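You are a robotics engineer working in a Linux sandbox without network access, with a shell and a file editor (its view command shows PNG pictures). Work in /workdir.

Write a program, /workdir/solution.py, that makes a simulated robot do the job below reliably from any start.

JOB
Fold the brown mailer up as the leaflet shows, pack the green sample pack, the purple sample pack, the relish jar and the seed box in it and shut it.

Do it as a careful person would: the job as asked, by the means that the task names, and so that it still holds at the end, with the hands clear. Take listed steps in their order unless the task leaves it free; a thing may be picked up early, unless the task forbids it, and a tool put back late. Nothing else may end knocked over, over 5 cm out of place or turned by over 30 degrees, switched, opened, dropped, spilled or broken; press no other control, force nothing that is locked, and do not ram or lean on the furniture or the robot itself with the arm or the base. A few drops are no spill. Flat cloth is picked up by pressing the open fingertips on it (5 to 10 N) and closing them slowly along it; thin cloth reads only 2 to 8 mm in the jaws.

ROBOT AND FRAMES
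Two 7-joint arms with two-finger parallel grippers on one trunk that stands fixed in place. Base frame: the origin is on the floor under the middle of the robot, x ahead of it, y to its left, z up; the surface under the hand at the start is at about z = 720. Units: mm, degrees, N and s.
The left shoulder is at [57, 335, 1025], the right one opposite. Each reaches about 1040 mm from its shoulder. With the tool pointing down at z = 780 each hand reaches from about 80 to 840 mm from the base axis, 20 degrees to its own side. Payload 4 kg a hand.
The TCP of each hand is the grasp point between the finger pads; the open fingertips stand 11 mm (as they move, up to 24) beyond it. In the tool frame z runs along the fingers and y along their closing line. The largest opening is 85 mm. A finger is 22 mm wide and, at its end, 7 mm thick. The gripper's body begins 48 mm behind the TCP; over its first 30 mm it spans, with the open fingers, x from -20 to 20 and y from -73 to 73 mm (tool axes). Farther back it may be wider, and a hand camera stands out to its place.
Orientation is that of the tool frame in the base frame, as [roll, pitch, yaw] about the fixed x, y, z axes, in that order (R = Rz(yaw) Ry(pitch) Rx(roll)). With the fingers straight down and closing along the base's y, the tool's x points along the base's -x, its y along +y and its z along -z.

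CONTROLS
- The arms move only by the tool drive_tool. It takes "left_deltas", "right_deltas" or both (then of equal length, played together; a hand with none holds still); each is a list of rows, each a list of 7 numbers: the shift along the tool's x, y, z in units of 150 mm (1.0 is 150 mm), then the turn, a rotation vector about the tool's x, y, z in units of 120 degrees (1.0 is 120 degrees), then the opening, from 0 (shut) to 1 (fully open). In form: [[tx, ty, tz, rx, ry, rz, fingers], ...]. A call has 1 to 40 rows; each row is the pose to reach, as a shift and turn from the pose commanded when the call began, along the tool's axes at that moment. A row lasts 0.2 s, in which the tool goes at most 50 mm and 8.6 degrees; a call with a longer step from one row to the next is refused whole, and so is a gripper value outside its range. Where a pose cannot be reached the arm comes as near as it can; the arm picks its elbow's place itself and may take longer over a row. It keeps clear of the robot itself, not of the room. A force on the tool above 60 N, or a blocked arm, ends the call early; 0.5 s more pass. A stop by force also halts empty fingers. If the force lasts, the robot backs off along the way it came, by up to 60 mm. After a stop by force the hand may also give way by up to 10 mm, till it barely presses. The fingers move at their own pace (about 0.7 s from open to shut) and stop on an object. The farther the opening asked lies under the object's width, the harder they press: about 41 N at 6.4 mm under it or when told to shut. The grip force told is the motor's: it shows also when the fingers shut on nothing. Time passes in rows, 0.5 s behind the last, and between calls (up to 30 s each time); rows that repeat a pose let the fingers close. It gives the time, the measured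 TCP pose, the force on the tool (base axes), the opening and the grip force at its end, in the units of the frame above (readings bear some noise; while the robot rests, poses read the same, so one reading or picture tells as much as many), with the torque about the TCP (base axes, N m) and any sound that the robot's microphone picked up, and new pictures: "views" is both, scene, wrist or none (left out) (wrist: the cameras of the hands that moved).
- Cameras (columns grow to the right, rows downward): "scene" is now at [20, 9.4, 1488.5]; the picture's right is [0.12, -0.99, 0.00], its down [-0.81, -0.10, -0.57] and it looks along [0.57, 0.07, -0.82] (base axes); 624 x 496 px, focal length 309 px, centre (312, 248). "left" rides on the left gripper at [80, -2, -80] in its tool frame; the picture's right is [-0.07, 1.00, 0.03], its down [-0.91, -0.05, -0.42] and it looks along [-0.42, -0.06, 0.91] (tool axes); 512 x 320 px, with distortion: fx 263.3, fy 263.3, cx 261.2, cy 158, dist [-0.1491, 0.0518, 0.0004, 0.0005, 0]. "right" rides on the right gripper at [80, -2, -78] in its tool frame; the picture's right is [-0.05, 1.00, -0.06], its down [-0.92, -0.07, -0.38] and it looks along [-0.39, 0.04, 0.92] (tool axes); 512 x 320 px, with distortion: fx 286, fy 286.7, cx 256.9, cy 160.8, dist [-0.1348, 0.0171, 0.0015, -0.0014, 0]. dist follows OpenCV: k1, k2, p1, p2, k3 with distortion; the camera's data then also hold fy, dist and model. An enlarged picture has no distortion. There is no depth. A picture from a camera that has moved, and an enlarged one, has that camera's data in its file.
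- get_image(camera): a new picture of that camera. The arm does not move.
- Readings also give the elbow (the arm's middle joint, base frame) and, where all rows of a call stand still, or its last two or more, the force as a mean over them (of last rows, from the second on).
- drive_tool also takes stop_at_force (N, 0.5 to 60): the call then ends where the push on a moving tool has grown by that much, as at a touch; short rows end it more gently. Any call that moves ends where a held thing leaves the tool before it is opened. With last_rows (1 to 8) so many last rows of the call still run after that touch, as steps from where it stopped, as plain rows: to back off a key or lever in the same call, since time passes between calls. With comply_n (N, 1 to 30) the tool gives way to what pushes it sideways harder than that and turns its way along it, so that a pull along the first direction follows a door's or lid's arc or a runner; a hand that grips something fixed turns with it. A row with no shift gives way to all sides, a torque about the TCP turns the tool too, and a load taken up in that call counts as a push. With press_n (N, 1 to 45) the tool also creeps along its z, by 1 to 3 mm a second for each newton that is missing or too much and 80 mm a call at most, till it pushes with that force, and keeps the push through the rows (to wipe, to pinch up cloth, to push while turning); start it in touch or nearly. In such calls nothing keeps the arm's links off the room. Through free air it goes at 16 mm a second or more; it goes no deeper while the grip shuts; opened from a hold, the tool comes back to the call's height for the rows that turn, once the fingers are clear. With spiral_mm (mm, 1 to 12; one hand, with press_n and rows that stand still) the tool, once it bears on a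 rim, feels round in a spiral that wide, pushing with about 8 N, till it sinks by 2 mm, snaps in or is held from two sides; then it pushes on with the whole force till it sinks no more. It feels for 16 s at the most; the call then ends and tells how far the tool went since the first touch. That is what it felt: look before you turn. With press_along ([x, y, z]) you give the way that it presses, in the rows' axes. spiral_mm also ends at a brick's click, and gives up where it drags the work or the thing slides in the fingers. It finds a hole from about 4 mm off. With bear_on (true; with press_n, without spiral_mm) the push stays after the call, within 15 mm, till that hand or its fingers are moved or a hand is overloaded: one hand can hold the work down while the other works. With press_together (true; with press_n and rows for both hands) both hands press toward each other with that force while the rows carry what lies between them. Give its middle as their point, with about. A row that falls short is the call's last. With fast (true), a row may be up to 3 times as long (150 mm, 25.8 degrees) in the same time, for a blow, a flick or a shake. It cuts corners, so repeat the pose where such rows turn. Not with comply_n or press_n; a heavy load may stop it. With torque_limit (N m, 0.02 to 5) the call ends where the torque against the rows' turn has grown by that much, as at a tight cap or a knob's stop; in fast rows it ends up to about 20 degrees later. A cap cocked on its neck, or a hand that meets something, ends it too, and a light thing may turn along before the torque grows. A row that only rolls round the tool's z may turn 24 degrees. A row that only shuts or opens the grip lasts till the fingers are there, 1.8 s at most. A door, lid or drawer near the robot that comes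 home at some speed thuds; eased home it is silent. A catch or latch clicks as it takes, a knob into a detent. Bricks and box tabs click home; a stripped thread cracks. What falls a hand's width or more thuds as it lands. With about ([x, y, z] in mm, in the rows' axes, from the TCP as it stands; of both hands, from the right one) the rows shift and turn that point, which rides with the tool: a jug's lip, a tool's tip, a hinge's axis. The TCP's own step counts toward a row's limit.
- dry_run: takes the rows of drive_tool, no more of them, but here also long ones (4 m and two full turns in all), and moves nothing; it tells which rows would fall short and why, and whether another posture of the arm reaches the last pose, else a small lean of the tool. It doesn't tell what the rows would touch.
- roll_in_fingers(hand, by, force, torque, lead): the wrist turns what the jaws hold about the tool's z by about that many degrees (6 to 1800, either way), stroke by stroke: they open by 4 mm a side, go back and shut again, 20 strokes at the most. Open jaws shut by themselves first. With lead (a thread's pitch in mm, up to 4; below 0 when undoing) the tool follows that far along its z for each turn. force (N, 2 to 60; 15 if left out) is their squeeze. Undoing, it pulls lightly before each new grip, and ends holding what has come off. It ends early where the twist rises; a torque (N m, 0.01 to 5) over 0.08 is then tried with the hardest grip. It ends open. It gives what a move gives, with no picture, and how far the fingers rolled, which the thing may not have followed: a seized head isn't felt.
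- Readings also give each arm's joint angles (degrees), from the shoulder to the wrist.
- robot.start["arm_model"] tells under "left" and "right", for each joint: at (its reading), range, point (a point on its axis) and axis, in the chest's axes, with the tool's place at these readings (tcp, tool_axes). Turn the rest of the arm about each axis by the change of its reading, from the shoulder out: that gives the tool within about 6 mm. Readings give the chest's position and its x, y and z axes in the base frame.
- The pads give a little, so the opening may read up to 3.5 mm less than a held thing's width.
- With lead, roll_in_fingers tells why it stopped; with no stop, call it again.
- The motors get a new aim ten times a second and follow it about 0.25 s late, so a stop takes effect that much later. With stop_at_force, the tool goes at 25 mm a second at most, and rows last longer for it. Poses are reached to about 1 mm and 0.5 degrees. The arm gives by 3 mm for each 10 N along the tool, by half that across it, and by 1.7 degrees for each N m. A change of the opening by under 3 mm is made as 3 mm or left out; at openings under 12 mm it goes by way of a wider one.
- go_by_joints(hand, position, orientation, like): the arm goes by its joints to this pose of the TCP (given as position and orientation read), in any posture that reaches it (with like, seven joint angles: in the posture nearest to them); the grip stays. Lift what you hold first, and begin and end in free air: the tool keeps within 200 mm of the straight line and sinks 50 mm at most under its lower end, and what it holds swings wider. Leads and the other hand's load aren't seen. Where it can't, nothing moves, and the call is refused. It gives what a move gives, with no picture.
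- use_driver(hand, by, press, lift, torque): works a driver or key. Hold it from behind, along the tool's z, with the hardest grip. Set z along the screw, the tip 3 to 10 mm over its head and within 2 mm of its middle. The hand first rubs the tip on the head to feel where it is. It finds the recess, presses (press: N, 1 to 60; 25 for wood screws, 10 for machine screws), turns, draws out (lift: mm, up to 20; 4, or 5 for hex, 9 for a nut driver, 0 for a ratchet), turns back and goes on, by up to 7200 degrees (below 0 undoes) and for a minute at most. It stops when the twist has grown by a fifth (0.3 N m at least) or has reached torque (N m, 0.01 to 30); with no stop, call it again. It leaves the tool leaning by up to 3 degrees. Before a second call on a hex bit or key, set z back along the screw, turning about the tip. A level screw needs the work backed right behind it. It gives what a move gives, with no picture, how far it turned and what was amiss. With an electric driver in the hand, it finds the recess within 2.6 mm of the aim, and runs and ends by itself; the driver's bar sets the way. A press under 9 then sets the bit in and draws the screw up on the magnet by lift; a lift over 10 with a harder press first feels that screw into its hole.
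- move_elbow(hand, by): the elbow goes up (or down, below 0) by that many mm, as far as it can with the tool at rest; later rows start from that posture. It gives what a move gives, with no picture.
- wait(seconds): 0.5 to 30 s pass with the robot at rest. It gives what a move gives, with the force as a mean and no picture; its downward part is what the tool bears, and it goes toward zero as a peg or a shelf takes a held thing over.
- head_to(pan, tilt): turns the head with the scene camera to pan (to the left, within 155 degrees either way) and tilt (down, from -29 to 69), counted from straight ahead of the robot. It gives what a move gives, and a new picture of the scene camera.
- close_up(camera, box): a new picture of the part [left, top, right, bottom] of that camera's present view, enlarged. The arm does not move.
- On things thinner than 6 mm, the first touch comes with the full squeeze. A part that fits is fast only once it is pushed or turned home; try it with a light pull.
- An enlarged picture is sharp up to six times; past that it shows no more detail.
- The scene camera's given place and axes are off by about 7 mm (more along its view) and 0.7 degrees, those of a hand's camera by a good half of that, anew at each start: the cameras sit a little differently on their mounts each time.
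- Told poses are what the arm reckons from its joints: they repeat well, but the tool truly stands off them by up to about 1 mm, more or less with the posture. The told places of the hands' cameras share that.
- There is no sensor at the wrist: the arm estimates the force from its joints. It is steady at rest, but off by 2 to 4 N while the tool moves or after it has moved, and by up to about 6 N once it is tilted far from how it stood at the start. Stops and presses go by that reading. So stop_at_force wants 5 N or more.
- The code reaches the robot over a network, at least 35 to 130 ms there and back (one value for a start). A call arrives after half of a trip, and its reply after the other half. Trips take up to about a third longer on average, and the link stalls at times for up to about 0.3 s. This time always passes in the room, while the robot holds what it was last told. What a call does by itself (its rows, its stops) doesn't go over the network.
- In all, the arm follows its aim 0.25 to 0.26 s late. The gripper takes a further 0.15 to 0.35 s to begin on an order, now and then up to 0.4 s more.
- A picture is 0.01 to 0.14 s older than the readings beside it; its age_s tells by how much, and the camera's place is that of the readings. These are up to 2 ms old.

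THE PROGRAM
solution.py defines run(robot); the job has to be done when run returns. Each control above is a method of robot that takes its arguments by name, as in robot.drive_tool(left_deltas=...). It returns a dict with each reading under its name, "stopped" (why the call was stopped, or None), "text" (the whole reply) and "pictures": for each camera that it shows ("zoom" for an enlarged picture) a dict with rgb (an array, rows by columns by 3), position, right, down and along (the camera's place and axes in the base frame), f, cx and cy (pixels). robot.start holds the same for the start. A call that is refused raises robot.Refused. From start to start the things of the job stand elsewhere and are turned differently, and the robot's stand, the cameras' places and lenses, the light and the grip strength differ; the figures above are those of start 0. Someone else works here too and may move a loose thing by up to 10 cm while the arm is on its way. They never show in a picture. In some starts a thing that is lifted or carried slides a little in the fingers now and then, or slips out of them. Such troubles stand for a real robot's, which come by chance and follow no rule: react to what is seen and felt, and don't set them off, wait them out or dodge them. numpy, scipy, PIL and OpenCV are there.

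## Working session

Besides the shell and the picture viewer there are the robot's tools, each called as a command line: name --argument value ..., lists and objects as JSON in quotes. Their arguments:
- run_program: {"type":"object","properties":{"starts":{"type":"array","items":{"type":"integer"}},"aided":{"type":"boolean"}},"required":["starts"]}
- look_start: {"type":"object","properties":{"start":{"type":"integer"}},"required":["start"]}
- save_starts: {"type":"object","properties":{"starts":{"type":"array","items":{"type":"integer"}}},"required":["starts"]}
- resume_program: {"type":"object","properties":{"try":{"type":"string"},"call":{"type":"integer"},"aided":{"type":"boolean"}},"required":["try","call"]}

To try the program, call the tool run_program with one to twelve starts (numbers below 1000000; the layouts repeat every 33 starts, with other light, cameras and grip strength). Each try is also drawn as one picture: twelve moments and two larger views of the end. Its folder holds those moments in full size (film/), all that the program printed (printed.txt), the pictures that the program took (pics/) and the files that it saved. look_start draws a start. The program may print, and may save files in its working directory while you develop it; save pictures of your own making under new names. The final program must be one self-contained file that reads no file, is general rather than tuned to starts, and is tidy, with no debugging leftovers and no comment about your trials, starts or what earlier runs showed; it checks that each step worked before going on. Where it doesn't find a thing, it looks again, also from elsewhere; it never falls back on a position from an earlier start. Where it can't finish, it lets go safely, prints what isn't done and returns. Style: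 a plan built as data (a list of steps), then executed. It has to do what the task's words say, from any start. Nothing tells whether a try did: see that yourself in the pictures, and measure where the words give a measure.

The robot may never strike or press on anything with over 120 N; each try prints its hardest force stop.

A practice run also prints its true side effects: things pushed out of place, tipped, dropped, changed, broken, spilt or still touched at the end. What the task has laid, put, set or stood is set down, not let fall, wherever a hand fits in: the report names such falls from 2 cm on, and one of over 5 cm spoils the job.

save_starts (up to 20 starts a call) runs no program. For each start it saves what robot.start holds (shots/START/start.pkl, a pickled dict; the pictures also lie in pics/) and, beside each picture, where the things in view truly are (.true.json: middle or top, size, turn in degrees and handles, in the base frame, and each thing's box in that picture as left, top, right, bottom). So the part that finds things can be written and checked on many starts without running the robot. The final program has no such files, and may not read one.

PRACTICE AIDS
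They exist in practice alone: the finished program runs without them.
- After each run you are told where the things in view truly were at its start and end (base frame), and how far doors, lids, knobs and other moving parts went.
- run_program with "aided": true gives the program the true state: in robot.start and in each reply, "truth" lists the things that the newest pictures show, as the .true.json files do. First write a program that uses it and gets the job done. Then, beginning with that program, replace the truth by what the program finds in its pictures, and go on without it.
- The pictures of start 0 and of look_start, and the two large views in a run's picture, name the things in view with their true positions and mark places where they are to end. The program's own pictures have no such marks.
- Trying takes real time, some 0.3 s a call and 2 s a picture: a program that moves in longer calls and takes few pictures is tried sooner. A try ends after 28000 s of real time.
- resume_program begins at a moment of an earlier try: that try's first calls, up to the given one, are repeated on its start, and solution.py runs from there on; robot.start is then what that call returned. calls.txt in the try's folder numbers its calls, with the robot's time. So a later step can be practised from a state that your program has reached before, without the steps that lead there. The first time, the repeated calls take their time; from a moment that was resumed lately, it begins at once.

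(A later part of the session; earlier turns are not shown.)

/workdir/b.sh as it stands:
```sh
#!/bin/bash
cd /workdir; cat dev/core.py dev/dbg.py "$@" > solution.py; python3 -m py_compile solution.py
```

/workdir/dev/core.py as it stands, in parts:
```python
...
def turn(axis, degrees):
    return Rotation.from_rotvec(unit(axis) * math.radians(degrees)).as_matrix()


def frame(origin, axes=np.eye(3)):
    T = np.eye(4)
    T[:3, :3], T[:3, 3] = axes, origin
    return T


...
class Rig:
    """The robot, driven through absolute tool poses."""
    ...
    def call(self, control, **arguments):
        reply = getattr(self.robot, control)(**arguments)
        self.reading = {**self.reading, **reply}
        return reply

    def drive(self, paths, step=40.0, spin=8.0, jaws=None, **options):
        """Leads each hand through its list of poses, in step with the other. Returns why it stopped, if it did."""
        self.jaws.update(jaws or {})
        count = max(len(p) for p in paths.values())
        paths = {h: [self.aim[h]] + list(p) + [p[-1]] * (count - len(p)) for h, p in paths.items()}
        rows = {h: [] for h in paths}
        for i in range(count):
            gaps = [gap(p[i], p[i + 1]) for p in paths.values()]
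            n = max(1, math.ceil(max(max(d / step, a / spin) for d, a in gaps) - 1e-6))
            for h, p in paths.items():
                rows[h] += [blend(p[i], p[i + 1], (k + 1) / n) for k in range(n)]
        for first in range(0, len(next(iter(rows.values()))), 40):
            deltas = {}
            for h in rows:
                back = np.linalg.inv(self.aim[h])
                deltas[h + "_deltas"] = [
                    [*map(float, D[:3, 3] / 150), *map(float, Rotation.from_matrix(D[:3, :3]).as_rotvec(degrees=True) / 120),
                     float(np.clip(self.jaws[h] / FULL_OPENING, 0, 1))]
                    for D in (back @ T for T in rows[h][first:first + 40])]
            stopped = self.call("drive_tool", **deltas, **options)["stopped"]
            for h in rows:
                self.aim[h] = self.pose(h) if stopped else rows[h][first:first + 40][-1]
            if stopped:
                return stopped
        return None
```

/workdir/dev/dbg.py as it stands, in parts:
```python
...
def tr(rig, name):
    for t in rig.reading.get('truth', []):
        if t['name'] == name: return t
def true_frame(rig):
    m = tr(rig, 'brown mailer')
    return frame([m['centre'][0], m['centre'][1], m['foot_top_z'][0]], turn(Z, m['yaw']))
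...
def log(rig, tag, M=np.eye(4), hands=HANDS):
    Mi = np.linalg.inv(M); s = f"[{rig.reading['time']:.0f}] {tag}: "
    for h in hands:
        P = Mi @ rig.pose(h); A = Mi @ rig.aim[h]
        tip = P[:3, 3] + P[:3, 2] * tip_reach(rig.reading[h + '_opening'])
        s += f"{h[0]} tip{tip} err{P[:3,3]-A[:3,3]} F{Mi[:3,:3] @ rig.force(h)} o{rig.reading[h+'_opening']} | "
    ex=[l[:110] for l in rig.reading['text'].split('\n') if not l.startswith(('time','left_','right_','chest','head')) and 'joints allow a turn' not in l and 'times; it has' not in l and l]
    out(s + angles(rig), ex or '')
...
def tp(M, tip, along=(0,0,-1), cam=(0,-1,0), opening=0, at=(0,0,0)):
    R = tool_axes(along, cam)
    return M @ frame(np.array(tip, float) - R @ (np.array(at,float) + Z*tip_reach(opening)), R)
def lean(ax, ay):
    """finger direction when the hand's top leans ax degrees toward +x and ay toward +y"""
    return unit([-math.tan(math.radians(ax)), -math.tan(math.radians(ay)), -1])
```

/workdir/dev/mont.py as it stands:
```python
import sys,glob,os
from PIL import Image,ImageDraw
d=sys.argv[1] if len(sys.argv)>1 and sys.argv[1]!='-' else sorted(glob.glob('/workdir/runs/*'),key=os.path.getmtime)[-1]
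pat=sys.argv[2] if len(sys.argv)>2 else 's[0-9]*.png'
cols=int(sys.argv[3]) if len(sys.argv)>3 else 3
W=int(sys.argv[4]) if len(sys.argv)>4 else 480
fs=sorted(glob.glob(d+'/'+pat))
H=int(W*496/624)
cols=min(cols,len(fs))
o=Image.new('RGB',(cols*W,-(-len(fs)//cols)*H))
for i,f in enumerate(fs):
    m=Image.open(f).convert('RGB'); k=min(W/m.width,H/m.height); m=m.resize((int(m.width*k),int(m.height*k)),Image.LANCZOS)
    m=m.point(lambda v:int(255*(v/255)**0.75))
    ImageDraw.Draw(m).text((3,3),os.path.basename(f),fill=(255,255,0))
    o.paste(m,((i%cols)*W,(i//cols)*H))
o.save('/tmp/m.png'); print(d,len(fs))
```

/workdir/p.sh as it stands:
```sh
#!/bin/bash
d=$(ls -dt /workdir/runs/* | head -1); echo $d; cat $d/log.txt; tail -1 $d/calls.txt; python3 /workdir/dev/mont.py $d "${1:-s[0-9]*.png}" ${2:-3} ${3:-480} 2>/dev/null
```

View /tmp/m.png

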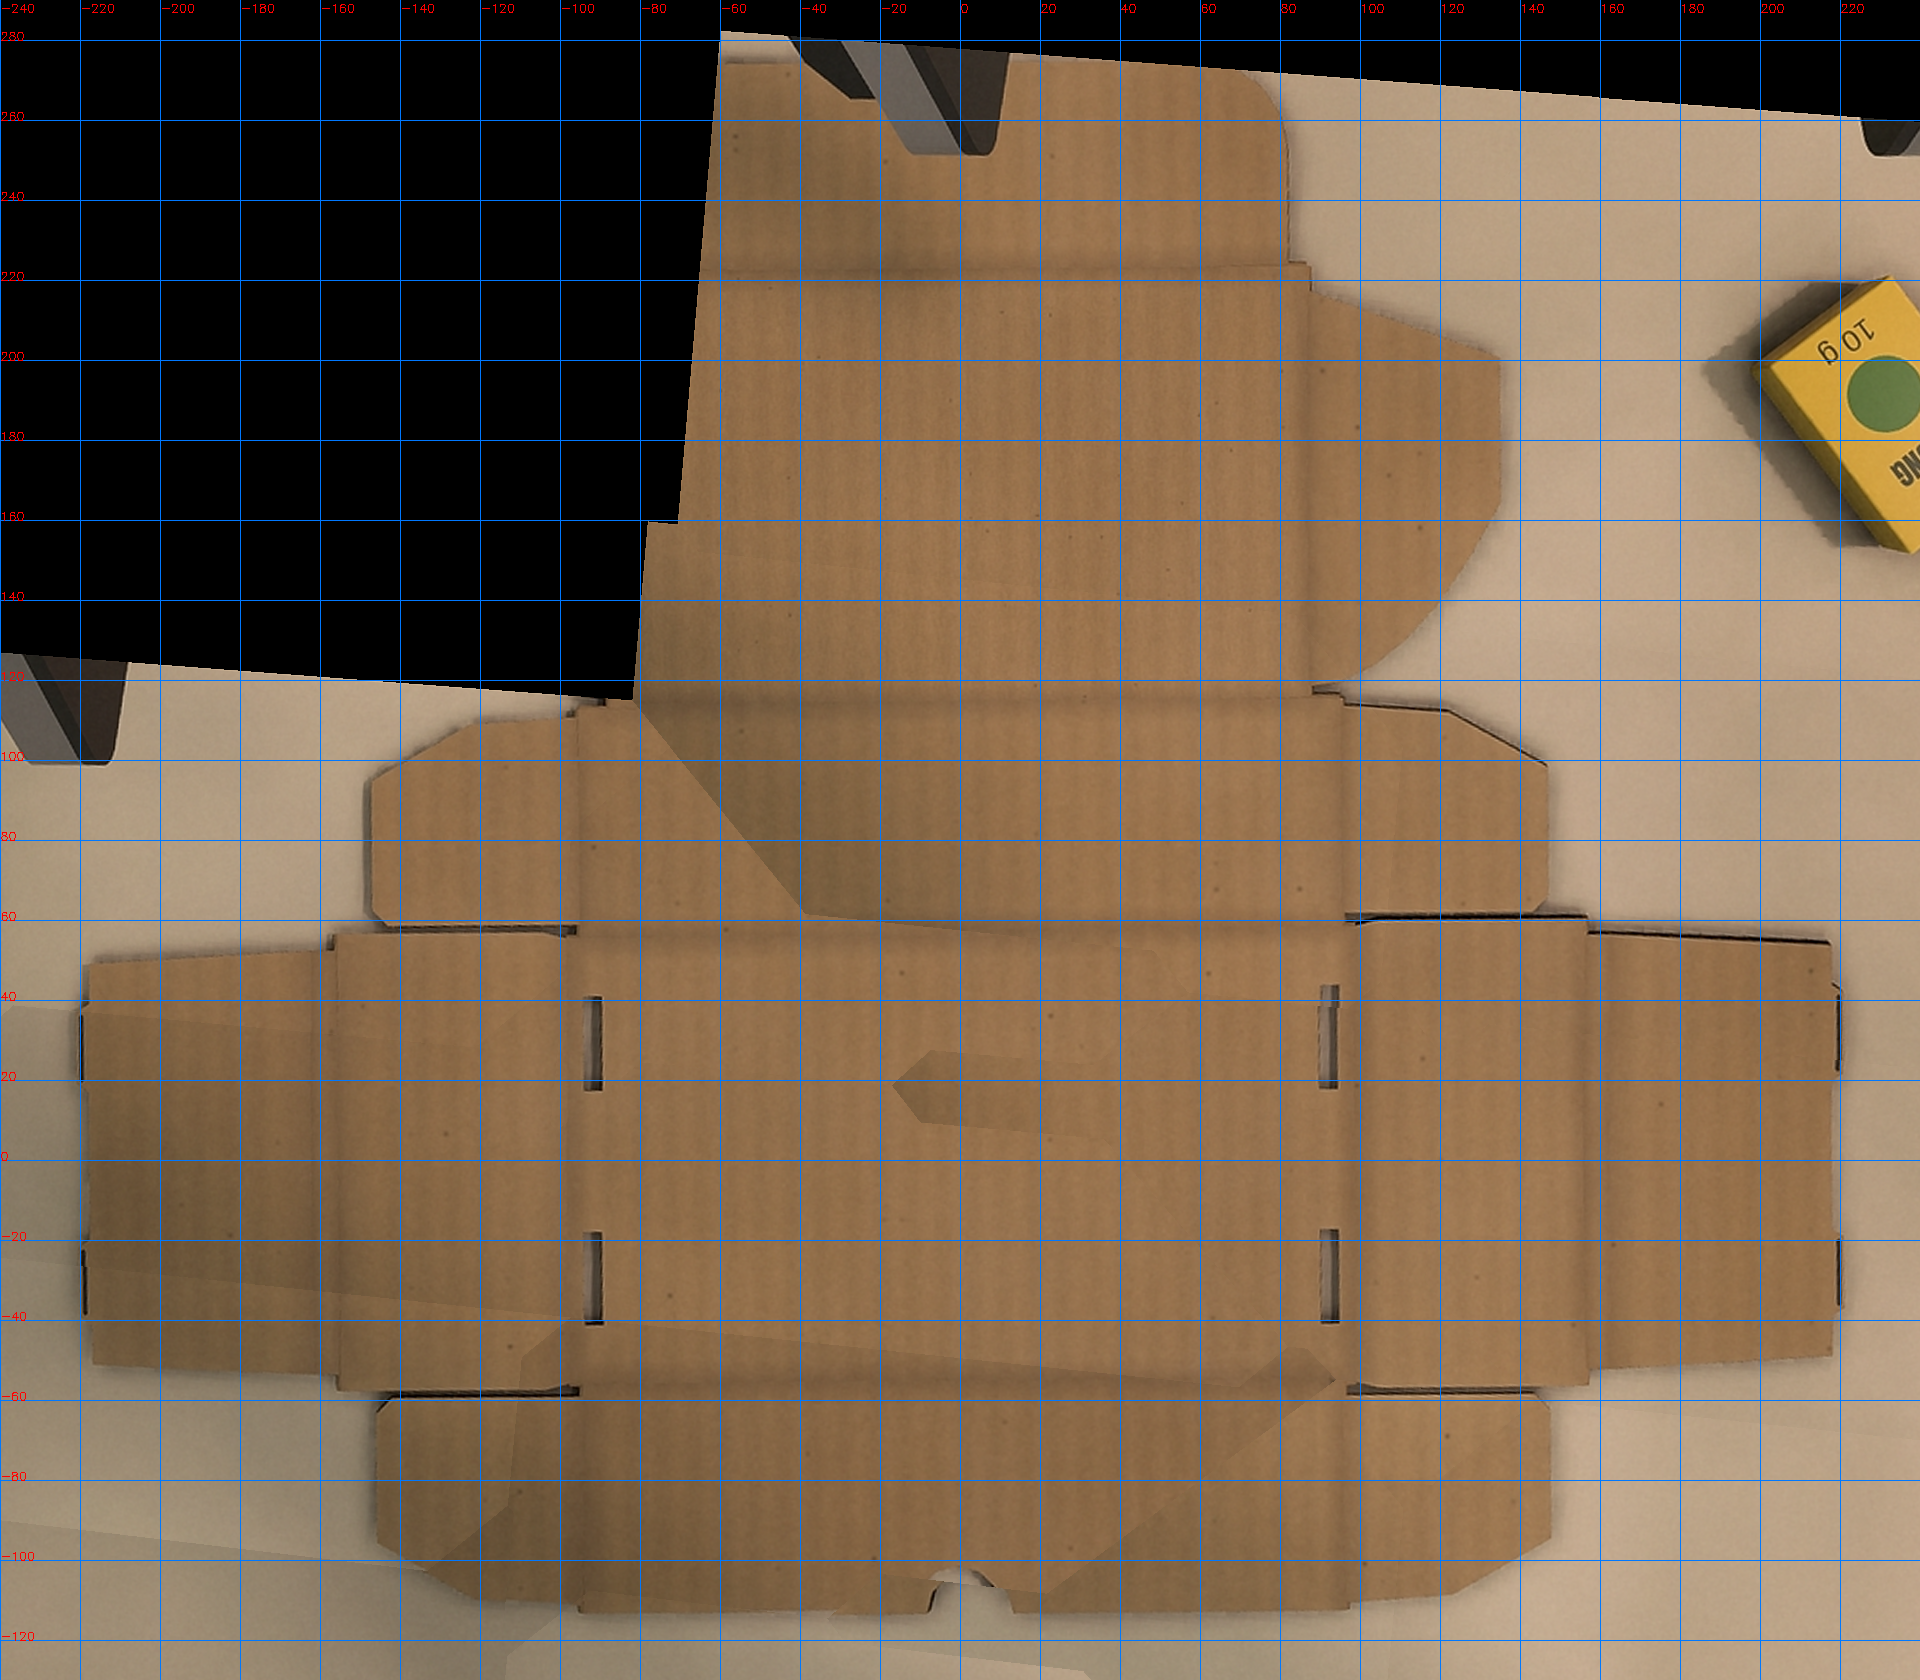

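```bash
cd /workdir; cat > dev/e5.py <<'E'
def run(robot):
    g = Rig(robot)
    for name,p,cam,op in (('base',(0,0),(0,-1,0),85),('basecorner',(0,56),(0,-1,0),85),('outer',(127,0),(1,0,0),85),('top',(160,0),(1,0,0),85),('hinge',(97,0),(1,0,0),85),('corner',(96,85),(1,0,0),85)):
        M = true_frame(g)
        R=lambda z:tp(M,(*p,z),cam=cam,opening=op)
        g.drive({'right':[R(40),R(8)]},jaws={'right':op},spin=20 if 0 else 8)
        g.drive({'right':[R(-2)]},step=5); log(g,name,M,['right'])
        T=g.aim['right']
        g.drive({'right':[T@frame((0,0,0),turn(Z,-20))]},spin=4); log(g,f'turn {g.reading["right_torque"]}',M,['right'])
        g.drive({'right':[T]},spin=4); log(g,f'back {g.reading["right_torque"]}',M,['right'])
        if name=='base':
            g.drive({'right':[frame((0,30,0))@T]},step=6); log(g,'shift',np.eye(4),['right'])
            g.drive({'right':[T]},step=6); log(g,'shift',np.eye(4),['right'])
        g.drive({'right':[R(30)]})
    M = true_frame(g)
    x=38
    L=lambda p:tp(M,p,lean(-35,10))
    fw=lambda:(tr(g,'brown mailer front wall') or {'now':50})['now']
    g.drive({'left':[L((20,30,60))],'right':[tp(M,(x,-135,60))]},jaws={'left':0,'right':0})
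    cam,op,at,ln=(1,-0.6,0),0,(-11,-6.5,0),(0,0)
    R=lambda y,z:tp(M,(x,y,z),lean(*ln),cam,op,at)
    g.drive({'left':[L((20,30,15))],'right':[R(-125,40),R(-122,10)]},jaws={'right':op})
    g.drive({'left':[L((20,30,-18))],'right':[R(-120,-1)]},step=8); log(g,'down',M)
    def arc(a,N=24,T=5):
        c,s=math.cos(math.radians(a)),math.sin(math.radians(a)); T*=min(1,a/15)
        return R(-54-54*c+.65*(N*c+T*s),54*s+.43*(T*c-N*s))
    g.drive({'right':[arc(0)],'left':[L((20,18,-18))]},step=6); log(g,'push',M)
    for a in range(12,61,12):
        g.drive({'right':[arc(b) for b in range(a-9,a+1,3)]}); log(g,f'a{a} {fw()}',M,['right'])
    g.drive({'right':[R(-105,60),R(-135,45)],'left':[L((20,25,-17))]},step=20); log(g,'rel',M,['right'])
    if fw()<10: return
    def arc2(a,r=45):
        c,s=math.cos(math.radians(a)),math.sin(math.radians(a))
        return tp(M,(60,-56.5-r*c-1.5*s,1.5+r*s-1.5*c),lean(20,-25),(0,-1,0),0,(-11,0,0))
    g.drive({'right':[arc2(10,70)]})
    for top in (90,110,130,145):
        a0=max(15,fw()-25)
        g.drive({'right':[arc2(a) for a in np.arange(a0,top,10)]+[arc2(top)]}); log(g,f'top {top} {fw()}',M,['right'])
        g.drive({'right':[arc2(a) for a in np.arange(top,top-50,-12)]}); log(g,f'rel {fw()}',M,['right'])
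    g.call('wait',seconds=10); log(g,f'wait {fw()}',M,['right'])
E
./b.sh dev/e5.py
```

```text
(no output)
```

run_program --starts '[2]' --aided true

```text
start 2: the program ran to its end; ended at 63 s after 42 calls; force stops 0; side effects: sample box is still touched; picture: runs/016_start2/film.png
truly, at the start (base frame, mm): brown mailer middle [462.0, -13.0, 722.0], turned -110.0 degrees; sample pack middle [705.0, -333.0, 738.0], turned -49.0 degrees; brown mailer inside top [466.0, -14.0, 723.0], turned -110.0 degrees; sample pack middle [737.0, 140.0, 738.0], turned -112.0 degrees; relish jar middle [702.0, 282.0, 738.0], turned -94.0 degrees; seed box middle [558.0, -293.0, 729.0], turned 107.0 degrees; brown mailer left inner wall middle [527.0, 168.0, 722.0], turned to 0.0 degrees (shut 90.0, open 0.0); brown mailer left wall top middle [516.0, 138.0, 722.0], turned to 0.0 degrees (shut 90.0, open 0.0); brown mailer left outer wall middle [505.0, 107.0, 722.0], turned to -0.0 degrees (shut 90.0, open 0.0); brown mailer left back ear middle [582.0, 72.0, 722.0], turned to 0.0 degrees (shut 90.0, open 0.0); brown mailer left front ear middle [423.0, 128.0, 722.0], turned to -0.0 degrees (shut 90.0, open 0.0); brown mailer left lid wing middle [659.0, 32.0, 722.0], turned to 0.0 degrees (shut 90.0, open 0.0); brown mailer right back ear middle [501.0, -154.0, 722.0], turned to 0.0 degrees (shut 90.0, open 0.0); brown mailer right lid wing middle [586.0, -172.0, 722.0], turned to 0.0 degrees (shut 90.0, open 0.0); brown mailer back wall middle [543.0, -42.0, 722.0], turned to -0.0 degrees (shut 90.0, open 0.0); brown mailer front wall middle [382.0, 16.0, 722.0], turned to 0.0 degrees (shut 90.0, open 0.0)
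truly, at the end (base frame, mm): brown mailer middle [500.0, 2.0, 722.0], turned -124.0 degrees; brown mailer inside top [503.0, 0.0, 723.0], turned -124.0 degrees; sample pack middle [737.0, 140.0, 738.0], turned -112.0 degrees; relish jar middle [702.0, 282.0, 738.0], turned -94.0 degrees; seed box middle [558.0, -293.0, 729.0], turned 107.0 degrees; brown mailer back wall middle [571.0, -45.0, 722.0], turned to 0.0 degrees (shut 90.0, open 0.0); brown mailer front wall middle [429.0, 49.0, 722.0], turned to 0.0 degrees (shut 90.0, open 0.0); brown mailer left front ear middle [496.0, 149.0, 722.0], turned to 0.0 degrees (shut 90.0, open 0.0); brown mailer right back ear middle [504.0, -144.0, 722.0], turned to 0.0 degrees (shut 90.0, open 0.0); brown mailer right outer wall middle [429.0, -104.0, 722.0], turned to 0.0 degrees (shut 90.0, open 0.0); brown mailer left back ear middle [636.0, 56.0, 722.0], turned to 0.0 degrees (shut 90.0, open 0.0); brown mailer lid middle [641.0, -91.0, 722.0], turned to -0.0 degrees (shut 90.0, open 0.0); brown mailer left outer wall middle [570.0, 109.0, 722.0], turned to 0.0 degrees (shut 90.0, open 0.0); brown mailer right wall top middle [411.0, -131.0, 722.0], turned to 0.0 degrees (shut 90.0, open 0.0); brown mailer right front ear middle [363.0, -51.0, 722.0], turned to 0.0 degrees (shut 90.0, open 0.0); brown mailer left wall top middle [588.0, 136.0, 722.0], turned to 0.0 degrees (shut 90.0, open 0.0)
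truly, parts that move: brown mailer left inner wall turns from 90 (shut) to 0 (open) degrees: 0 at the start, 0 to 0 on the way, 0 at the end; brown mailer left wall top turns from 90 (shut) to 0 (open) degrees: 0 at the start, 0 to 0 on the way, 0 at the end; brown mailer left outer wall turns from 90 (shut) to 0 (open) degrees: -0 at the start, -0 to -0 on the way, 0 at the end; brown mailer left back ear turns from 90 (shut) to 0 (open) degrees: 0 at the start, 0 to 0 on the way, 0 at the end; brown mailer left front ear turns from 90 (shut) to 0 (open) degrees: -0 at the start, -0 to -0 on the way, 0 at the end; brown mailer left lid wing turns from 90 (shut) to 0 (open) degrees: 0 at the start, 0 to 0 on the way, 0 at the end; brown mailer right back ear turns from 90 (shut) to 0 (open) degrees: 0 at the start, 0 to 0 on the way, 0 at the end; brown mailer right lid wing turns from 90 (shut) to 0 (open) degrees: 0 at the start, 0 to 0 on the way, 0 at the end
```

```bash
cd /workdir; ./p.sh
```

```text
/workdir/runs/016_start2
[4] base: r tip[-0.3  0.3  3.4] err[-0.3  0.3  5.1] F[ 1.3 -2.2 10.6] o85.8 | M462,-12,722 y-110 t0  
[6] turn [-0.05, -0.25, 0.0]: r tip[-1.7  1.   3.1] err[-1.6  1.   4.7] F[-0.7 -1.5  9.3] o86.1 | M465,-12,722 y-108 t0  
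[7] back [-0.26, 0.14, 0.21]: r tip[-1.2  1.   2.9] err[-1.1  1.   4.4] F[-1.1  0.4  9.1] o86.4 | M464,-12,722 y-109 t0  
[9] shift: r tip[463.4   7.8 723.2] err[0. 0. 0.] F[-0.1  0.6  2.5] o85.1 | M463,5,722 y-109 t0  ['stopped in row 4 (right hand): the held thing left the tool; the commanded pose is now the measured one']
[10] shift: r tip[463.  -10.8 723.1] err[0.9 2.1 4.7] F[-0.2  2.9  9. ] o86.1 | M464,-11,722 y-109 t0  
[14] basecorner: r tip[ 0.1 56.6  3.3] err[0.1 0.6 5. ] F[ 0.6 -1.7 10.7] o85.8 | M464,-12,722 y-109 t0  
[15] turn [0.03, 0.02, -0.27]: r tip[-1.  56.9  3.3] err[-1.   0.9  5. ] F[-0.1 -1.1  9.1] o85.8 | M466,-17,722 y-105 t0  
[17] back [-0.23, -0.02, 0.1]: r tip[-1.2 57.5  3.2] err[-1.2  1.4  4.8] F[-1.  -0.4  8.6] o86.1 | M466,-13,722 y-108 t0  
[22] outer: r tip[127.3   0.5   3.3] err[0.4 0.5 5. ] F[ 1.4 -2.  12.9] o85.8 | M466,-12,722 y-108 t0  
[24] turn [-0.27, 0.0, -0.04]: r tip[126.1  -0.4   3.4] err[-0.9 -0.4  5.1] F[-1.6 -4.4 10.4] o85.8 | M424,-4,722 y-89 t0  
[26] back [0.11, -0.26, 0.24]: r tip[125.6   0.2   3.2] err[-1.4  0.1  4.8] F[-0.2 -2.4 11.6] o86.1 | M466,-10,722 y-108 t0  
[28] top: r tip[160.    0.6   3.5] err[-0.   0.6  5.2] F[ 1.  -4.4 13.7] o85.8 | M466,-11,722 y-108 t0  
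[30] turn [-0.35, 0.03, -0.04]: r tip[159.5   1.1   3.6] err[-0.5  1.1  5.2] F[-2.3 -0.6 12.2] o86.1 | M415,-3,722 y-89 t0  
[32] back [-0.23, -0.07, 0.14]: r tip[159.    0.5   3.2] err[-1.1  0.4  4.7] F[-1.5 -1.4 11.3] o86.4 | M465,-9,722 y-108 t0  
[35] hinge: r tip[97.   1.   2.7] err[-0.1  1.   4.4] F[ 1.5 -0.5  9.9] o85.8 | M466,-9,722 y-108 t0  
[36] turn [-0.11, -0.01, -0.04]: r tip[96.7  1.2  2.7] err[-0.2  1.2  4.4] F[-0.7 -1.2  9.1] o85.8 | M436,-5,722 y-89 t0  
[38] back [-0.3, -0.09, 0.18]: r tip[96.   0.7  2.7] err[-0.9  0.7  4.4] F[-2.1 -1.8  8.3] o85.8 | M465,-8,722 y-107 t0  
[41] corner: r tip[95.9 85.9  3.6] err[-0.1  0.9  5.3] F[ 1.3 -2.9 11.6] o85.8 | M465,-9,722 y-107 t0  
[42] turn [-0.16, 0.12, -0.24]: r tip[95.2 85.5  3.6] err[-0.7  0.5  5.3] F[-2.4 -1.3 11.4] o85.8 | M459,-11,722 y-104 t0  ['right hand out of reach, approached as far as the arm can: row 2 (row 2: joint 7 at its end (1 is at the shoul']
[44] back [-0.06, 0.19, 0.27]: r tip[95.5 85.3  3.6] err[-0.5  0.2  5.3] F[-1.1 -1.7 10.6] o85.8 | M499,2,722 y-123 t0  
[52] down: l tip[20.  31.6  4.9] err[-0.2  1.5 22.8] F[ -2.5 -12.1  39.7] o0.0 | r tip[ -16.9 -106.8    4. ] err[-60.9  24.4   5. ] F[ 1.8 -0.6  9.5] o0.0 | M501,0,722 y-123 t0  
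[54] push: l tip[20.1 31.6  4.9] err[-0.2 12.9 22.8] F[ 0.9 13.1 32.2] o0.0 | r tip[-10.  -84.2   3.7] err[-53.9  19.4   3.7] F[-1.7 -9.1  8.2] o0.0 | M501,0,722 y-123 t0  
[55] a12 0.0: r tip[ -6.9 -80.3   9.8] err[-50.9  21.9  -0.9] F[ 1.3 -5.6 -1.3] o0.0 | M500,2,722 y-123 t0  
[57] a24 0.0: r tip[ -7.9 -75.1  19.9] err[-51.9  23.8   0.2] F[ 0.4 -1.7  0.4] o0.0 | M500,2,722 y-124 t0  
[58] a36 0.0: r tip[ -6.2 -70.9  28. ] err[-50.3  23.5   0.6] F[-1.6 -0.3  1. ] o0.0 | M500,2,722 y-124 t0  
[59] a48 0.0: r tip[ -3.8 -65.3  34. ] err[-47.8  23.2   0.1] F[-1.1 -1.7  0.3] o0.0 | M500,2,722 y-124 t0  
[61] a60 0.0: r tip[ -2.  -58.9  39.2] err[-46.   22.8   0.3] F[-1.2 -1.3  1.6] o0.0 | M500,2,722 y-124 t0  
[62] rel: r tip[ -21.6 -120.7   44.7] err[-65.7  25.5  -0.3] F[ 0.1 -1.6  1.4] o0.0 | M500,2,722 y-124 t0  
42 62.5 s drive_tool
```

```bash
cd /workdir; python3 - <<'E'
s=open('dev/core.py').read()
s=s.replace("""            stopped = self.call("drive_tool", **deltas, **options)["stopped"]
""","""            reply = self.call("drive_tool", **deltas, **options)
            stopped = reply["stopped"] or ("out of reach" if "out of reach" in reply["text"] else None)
""")
open('dev/core.py','w').write(s)
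s=open('dev/dbg.py').read()
s=s.replace("l[:110]","l[:400]")
open('dev/dbg.py','w').write(s)
s=open('dev/e5.py').read()
a=s.index("    for name,p,cam"); b=s.index("    M = true_frame(g)\n    x=38")
open('dev/e6.py','w').write(s[:a]+s[b:])
E
./b.sh dev/e6.py
```

```text
(no output)
```

run_program --starts '[2,45]' --aided true

```text
start 2: the program ran to its end; ended at 50 s after 20 calls; force stops 0; side effects: sample box is still touched; sample box front is still touched; picture: runs/017_start2/film.png
truly, at the start (base frame, mm): brown mailer middle [462.0, -13.0, 722.0], turned -110.0 degrees; sample pack middle [705.0, -333.0, 738.0], turned -49.0 degrees; brown mailer inside top [466.0, -14.0, 723.0], turned -110.0 degrees; sample pack middle [737.0, 140.0, 738.0], turned -112.0 degrees; relish jar middle [702.0, 282.0, 738.0], turned -94.0 degrees; seed box middle [558.0, -293.0, 729.0], turned 107.0 degrees; brown mailer left inner wall middle [527.0, 168.0, 722.0], turned to 0.0 degrees (shut 90.0, open 0.0); brown mailer left wall top middle [516.0, 138.0, 722.0], turned to 0.0 degrees (shut 90.0, open 0.0); brown mailer left outer wall middle [505.0, 107.0, 722.0], turned to -0.0 degrees (shut 90.0, open 0.0); brown mailer left back ear middle [582.0, 72.0, 722.0], turned to 0.0 degrees (shut 90.0, open 0.0); brown mailer left front ear middle [423.0, 128.0, 722.0], turned to -0.0 degrees (shut 90.0, open 0.0); brown mailer left lid wing middle [659.0, 32.0, 722.0], turned to 0.0 degrees (shut 90.0, open 0.0); brown mailer right back ear middle [501.0, -154.0, 722.0], turned to 0.0 degrees (shut 90.0, open 0.0); brown mailer right lid wing middle [586.0, -172.0, 722.0], turned to 0.0 degrees (shut 90.0, open 0.0); brown mailer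 back wall middle [543.0, -42.0, 722.0], turned to -0.0 degrees (shut 90.0, open 0.0); brown mailer front wall middle [382.0, 16.0, 722.0], turned to 0.0 degrees (shut 90.0, open 0.0)
truly, at the end (base frame, mm): brown mailer middle [466.0, -16.0, 722.0], turned -109.0 degrees; sample pack middle [705.0, -333.0, 738.0], turned -49.0 degrees; brown mailer inside top [470.0, -17.0, 723.0], turned -109.0 degrees; sample pack middle [737.0, 140.0, 738.0], turned -112.0 degrees; relish jar middle [702.0, 282.0, 738.0], turned -94.0 degrees; brown mailer back wall middle [547.0, -43.0, 722.0], turned to 0.0 degrees (shut 90.0, open 0.0); brown mailer right front ear middle [373.0, -110.0, 750.0], turned to -1.1 degrees (shut 90.0, open 0.0); brown mailer front wall middle [412.0, 3.0, 751.0], turned to 88.7 degrees (shut 90.0, open 0.0); brown mailer right outer wall middle [425.0, -136.0, 722.0], turned to 0.0 degrees (shut 90.0, open 0.0); brown mailer right back ear middle [507.0, -156.0, 722.0], turned to 0.0 degrees (shut 90.0, open 0.0); brown mailer left back ear middle [585.0, 70.0, 722.0], turned to 0.1 degrees (shut 90.0, open 0.0); brown mailer right wall top middle [415.0, -167.0, 722.0], turned to -0.0 degrees (shut 90.0, open 0.0); brown mailer lid middle [627.0, -71.0, 722.0], turned to -0.0 degrees (shut 90.0, open 0.0); brown mailer left outer wall middle [508.0, 105.0, 722.0], turned to 0.1 degrees (shut 90.0, open 0.0); brown mailer left front ear middle [451.0, 116.0, 750.0], turned to -1.1 degrees (shut 90.0, open 0.0); brown mailer right inner wall middle [404.0, -197.0, 722.0], turned to -0.0 degrees (shut 90.0, open 0.0)
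truly, parts that move: brown mailer left inner wall turns from 90 (shut) to 0 (open) degrees: 0 at the start, 0 to 0 on the way, 0 at the end; brown mailer left wall top turns from 90 (shut) to 0 (open) degrees: 0 at the start, 0 to 0 on the way, 0 at the end; brown mailer left outer wall turns from 90 (shut) to 0 (open) degrees: -0 at the start, -0 to 0.3 on the way, 0.1 at the end; brown mailer left back ear turns from 90 (shut) to 0 (open) degrees: 0 at the start, 0 to 0.1 on the way, 0.1 at the end; brown mailer left front ear turns from 90 (shut) to 0 (open) degrees: -0 at the start, -3 to -0 on the way, -1.1 at the end; brown mailer left lid wing turns from 90 (shut) to 0 (open) degrees: 0 at the start, 0 to 0 on the way, 0 at the end; brown mailer right back ear turns from 90 (shut) to 0 (open) degrees: 0 at the start, 0 to 0 on the way, 0 at the end; brown mailer right lid wing turns from 90 (shut) to 0 (open) degrees: 0 at the start, 0 to 0 on the way, 0 at the end

start 45: the program ran to its end; ended at 50 s after 20 calls; force stops 0; side effects: sample box is still touched; sample box front is still touched; picture: runs/017_start45/film.png
truly, at the start (base frame, mm): brown mailer middle [524.0, -89.0, 713.0], turned -76.0 degrees; sample pack middle [525.0, 320.0, 727.0], turned 164.0 degrees; brown mailer inside top [528.0, -88.0, 714.0], turned -76.0 degrees; sample pack middle [684.0, 357.0, 727.0], turned -25.0 degrees; relish jar middle [713.0, -218.0, 728.0], turned 84.0 degrees; seed box middle [388.0, -242.0, 720.0], turned -168.0 degrees; brown mailer right inner wall middle [569.0, -275.0, 713.0], turned to 0.0 degrees (shut 90.0, open 0.0); brown mailer right wall top middle [561.0, -244.0, 713.0], turned to 0.0 degrees (shut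 90.0, open 0.0); brown mailer right outer wall middle [554.0, -213.0, 713.0], turned to -0.0 degrees (shut 90.0, open 0.0); brown mailer right front ear middle [470.0, -225.0, 713.0], turned to -0.0 degrees (shut 90.0, open 0.0); brown mailer right back ear middle [634.0, -186.0, 713.0], turned to 0.0 degrees (shut 90.0, open 0.0); brown mailer right lid wing middle [715.0, -154.0, 713.0], turned to 0.0 degrees (shut 90.0, open 0.0); brown mailer front wall middle [441.0, -109.0, 713.0], turned to 0.0 degrees (shut 90.0, open 0.0); brown mailer back wall middle [607.0, -69.0, 713.0], turned to -0.0 degrees (shut 90.0, open 0.0); brown mailer left inner wall middle [479.0, 98.0, 713.0], turned to 0.0 degrees (shut 90.0, open 0.0); brown mailer left wall top middle [487.0, 67.0, 713.0], turned to 0.0 degrees (shut 90.0, open 0.0)
truly, at the end (base frame, mm): brown mailer middle [531.0, -89.0, 713.0], turned -76.0 degrees; sample pack middle [525.0, 320.0, 727.0], turned 164.0 degrees; brown mailer inside top [535.0, -88.0, 714.0], turned -76.0 degrees; sample pack middle [684.0, 357.0, 727.0], turned -25.0 degrees; relish jar middle [713.0, -218.0, 728.0], turned 84.0 degrees; seed box middle [388.0, -242.0, 720.0], turned -168.0 degrees; brown mailer back wall middle [615.0, -69.0, 713.0], turned to 0.0 degrees (shut 90.0, open 0.0); brown mailer right front ear middle [503.0, -219.0, 741.0], turned to -1.2 degrees (shut 90.0, open 0.0); brown mailer front wall middle [475.0, -103.0, 742.0], turned to 87.0 degrees (shut 90.0, open 0.0); brown mailer right outer wall middle [562.0, -213.0, 713.0], turned to 0.0 degrees (shut 90.0, open 0.0); brown mailer right back ear middle [642.0, -186.0, 713.0], turned to 0.0 degrees (shut 90.0, open 0.0); brown mailer right wall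 top middle [569.0, -245.0, 713.0], turned to -0.0 degrees (shut 90.0, open 0.0); brown mailer left back ear middle [585.0, 47.0, 713.0], turned to 0.1 degrees (shut 90.0, open 0.0); brown mailer left outer wall middle [501.0, 35.0, 713.0], turned to 0.0 degrees (shut 90.0, open 0.0); brown mailer lid middle [696.0, -49.0, 713.0], turned to -0.0 degrees (shut 90.0, open 0.0); brown mailer left front ear middle [446.0, 13.0, 741.0], turned to -1.2 degrees (shut 90.0, open 0.0)
truly, parts that move: brown mailer right inner wall turns from 90 (shut) to 0 (open) degrees: 0 at the start, 0 to 0 on the way, 0 at the end; brown mailer right wall top turns from 90 (shut) to 0 (open) degrees: 0 at the start, 0 to 0 on the way, -0 at the end; brown mailer right outer wall turns from 90 (shut) to 0 (open) degrees: -0 at the start, -0 to 0.1 on the way, 0 at the end; brown mailer right front ear turns from 90 (shut) to 0 (open) degrees: -0 at the start, -1.9 to -0 on the way, -1.2 at the end; brown mailer right back ear turns from 90 (shut) to 0 (open) degrees: 0 at the start, 0 to 0 on the way, 0 at the end; brown mailer right lid wing turns from 90 (shut) to 0 (open) degrees: 0 at the start, 0 to 0 on the way, 0 at the end; brown mailer front wall turns from 90 (shut) to 0 (open) degrees: 0 at the start, 0 to 135.7 on the way, 87 at the end; brown mailer back wall turns from 90 (shut) to 0 (open) degrees: -0 at the start, -0 to -0 on the way, 0 at the end
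```

```bash
cd /workdir; for d in $(ls -dt runs/* | head -2); do echo $d; cat $d/log.txt; done
```

```text
runs/017_start45
[8] down: l tip[21.3 31.   5.8] err[ 1.1  0.9 23.6] F[-10.5  -6.7  34.5] o0.0 | r tip[  44.4 -131.4    0.6] err[ 0.3 -0.2  1.6] F[0.2 0.9 3.6] o0.0 | M525,-90,713 y-76 t0  
[10] push: l tip[21.9 33.   5.6] err[ 1.5 14.2 23.4] F[-6.4  8.2 30.7] o0.0 | r tip[  44.4 -118.9    0.9] err[  0.2 -14.5   0.9] F[  2.  -22.2  10.4] o0.0 | M528,-89,713 y-76 t0  
[12] a12 6.5: r tip[  45.1 -115.1    7.4] err[  0.9 -12.1  -3.3] F[  2.3 -17.2  -1.3] o0.0 | M531,-89,713 y-76 t0 fW=6 
[13] a24 15.9: r tip[  44.8 -113.    16.5] err[  0.6 -13.2  -3.3] F[  2.8 -20.   -0.5] o0.0 | M531,-89,713 y-76 t0 fW=16 
[14] a36 26.2: r tip[  45.  -109.3   26.3] err[  0.8 -14.1  -1.2] F[  3.  -23.1   5.4] o0.0 | M531,-89,713 y-76 t0 fW=26 
[16] a48 37.1: r tip[  44.9 -103.6   35.7] err[  0.7 -14.3   1.7] F[  3.9 -24.6  11.1] o0.0 | M531,-89,713 y-76 t0 fW=37 
[17] a60 50.6: r tip[ 45.1 -94.2  45.1] err[  0.9 -11.9   6.2] F[  4.6 -25.1  20.8] o0.0 | M531,-89,713 y-76 t0 fW=51 
[19] rel: r tip[  44.7 -146.5   45.2] err[ 0.6 -0.3  0.2] F[-0.1  0.7  1. ] o0.0 | M531,-89,713 y-76 t0 fW=21 
[24] top 90 78.7: r tip[ 57.9 -70.5  43.9] err[-0.5 -2.3  1.5] F[-0.6 -6.2  0.2] o0.0 | M531,-89,713 y-76 t0 fW=79 
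[26] rel 40.7: r tip[  59.5 -101.5   26.5] err[ 1.  -0.5  0.1] F[0.3 0.8 0.4] o0.0 | M531,-89,713 y-76 t0 fW=41 
[29] top 110 98.6: r tip[ 58.3 -54.2  41.9] err[-0.1 -1.6  1.7] F[-1.5 -5.8  1.7] o0.0 | M531,-89,713 y-76 t0 fW=99 
[30] rel 56.8: r tip[ 58.7 -89.2  37. ] err[ 0.3 -0.1  0.6] F[-2.   0.6  0.6] o0.0 | M531,-89,713 y-76 t0 fW=57 
[33] top 130 120.5: r tip[ 58.7 -39.3  35.7] err[ 0.2 -0.6  2.8] F[-1.5 -4.2  4.5] o0.0 | M531,-89,713 y-76 t0 fW=120 
[35] rel 73.1: r tip[ 58.9 -74.9  42.4] err[ 0.4 -0.6  0.7] F[-0.9 -0.3 -0.2] o0.0 | M531,-89,713 y-76 t0 fW=73 
[38] top 145 135.7: r tip[ 58.8 -31.1  28. ] err[ 0.3 -0.7  3.5] F[ 0.4 -3.9  6.8] o0.0 | M531,-89,713 y-76 t0 LfE=-2 RfE=-2 fW=136 
[40] rel 87.0: r tip[ 58.8 -63.3  42.7] err[ 0.4 -0.7  0.5] F[-0.3  0.3 -1.1] o0.0 | M531,-89,713 y-76 t0 LfE=-1 RfE=-1 fW=87 
[50] wait 87.0: r tip[ 58.9 -63.3  42.7] err[ 0.5 -0.7  0.5] F[ 0.5 -0.1 -0.9] o0.0 | M531,-89,713 y-76 t0 LfE=-1 RfE=-1 fW=87 
runs/017_start2
[7] down: l tip[21.1 32.   4.9] err[ 0.9  1.8 22.8] F[-6.  -7.5 41.5] o0.0 | r tip[  43.5 -132.1    0.8] err[-0.6 -0.9  1.8] F[ 0.  -1.2  3.8] o0.0 | M464,-15,722 y-110 t0  
[9] push: l tip[20.7 33.1  4.9] err[ 0.4 14.2 22.8] F[-0.8 12.7 35. ] o0.0 | r tip[  44.2 -117.9    0.7] err[  0.1 -13.6   0.7] F[  2.8 -21.2   6.7] o0.0 | M466,-15,722 y-109 t0  
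[10] a12 8.8: r tip[  45.4 -115.9    9.5] err[  1.3 -13.   -1.2] F[ -0.3 -19.8   0.4] o0.0 | M466,-15,722 y-109 t0 fW=9 
[11] a24 18.6: r tip[  45.4 -113.3   18.9] err[  1.2 -13.6  -0.8] F[  0.7 -21.5   1.8] o0.0 | M466,-15,722 y-109 t0 fW=19 
[13] a36 29.5: r tip[  45.5 -108.7   29.1] err[  1.3 -13.6   1.7] F[  3.4 -21.    7.2] o0.0 | M466,-15,722 y-109 t0 fW=30 
[14] a48 40.1: r tip[  45.4 -102.6   37.6] err[  1.2 -13.4   3.7] F[  3.9 -21.8  12.6] o0.0 | M466,-15,722 y-109 t0 fW=40 
[16] a60 50.5: r tip[ 45.1 -95.3  45.2] err[  1.  -13.2   6.3] F[  4.9 -22.   17.7] o0.0 | M467,-15,722 y-109 t0 fW=50 
[17] rel: r tip[  44.4 -146.6   45.3] err[ 0.3 -0.4  0.3] F[-0.4 -0.5  0.4] o0.0 | M467,-15,722 y-109 t0 fW=21 
[24] top 90 79.4: r tip[ 57.9 -70.4  43.2] err[-0.5 -2.3  0.9] F[-0.7 -6.5  0.3] o0.0 | M466,-15,722 y-109 t0 fW=79 
[26] rel 41.4: r tip[  58.  -101.5   26.7] err[-0.5 -0.5  0.3] F[-1.1 -2.8  0.4] o0.0 | M466,-15,722 y-109 t0 fW=41 
[29] top 110 99.4: r tip[ 57.4 -54.4  42.4] err[-1.  -1.8  2.2] F[-1.9 -5.2  4.7] o0.0 | M466,-15,722 y-109 t0 fW=99 
[30] rel 57.7: r tip[ 58.1 -88.8  36.8] err[-0.4  0.2  0.4] F[-1.7 -3.  -0.1] o0.0 | M466,-16,722 y-109 t0 fW=58 
[33] top 130 121.2: r tip[ 56.8 -39.6  35.8] err[-1.6 -0.9  2.9] F[-0.7 -3.9  3.5] o0.0 | M466,-16,722 y-109 t0 fW=121 
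[35] rel 74.7: r tip[ 58.1 -74.6  42.6] err[-0.5 -0.4  0.8] F[-1.5 -1.9 -0.3] o0.0 | M466,-16,722 y-109 t0 fW=75 
[38] top 145 136.3: r tip[ 57.5 -30.8  28.2] err[-0.9 -0.4  3.7] F[-0.6 -6.   7.2] o0.0 | M466,-16,722 y-109 t0 LfE=-3 RfE=-3 fW=136 
[39] rel 88.9: r tip[ 58.2 -62.8  43. ] err[-0.3 -0.3  0.7] F[-0.9 -3.5  1.2] o0.0 | M466,-16,722 y-109 t0 LfE=-1 RfE=-1 fW=89 
[50] wait 88.7: r tip[ 58.2 -62.9  43. ] err[-0.3 -0.3  0.7] F[-0.6 -3.8  1.2] o0.0 | M466,-16,722 y-109 t0 LfE=-1 RfE=-1 fW=89 
```

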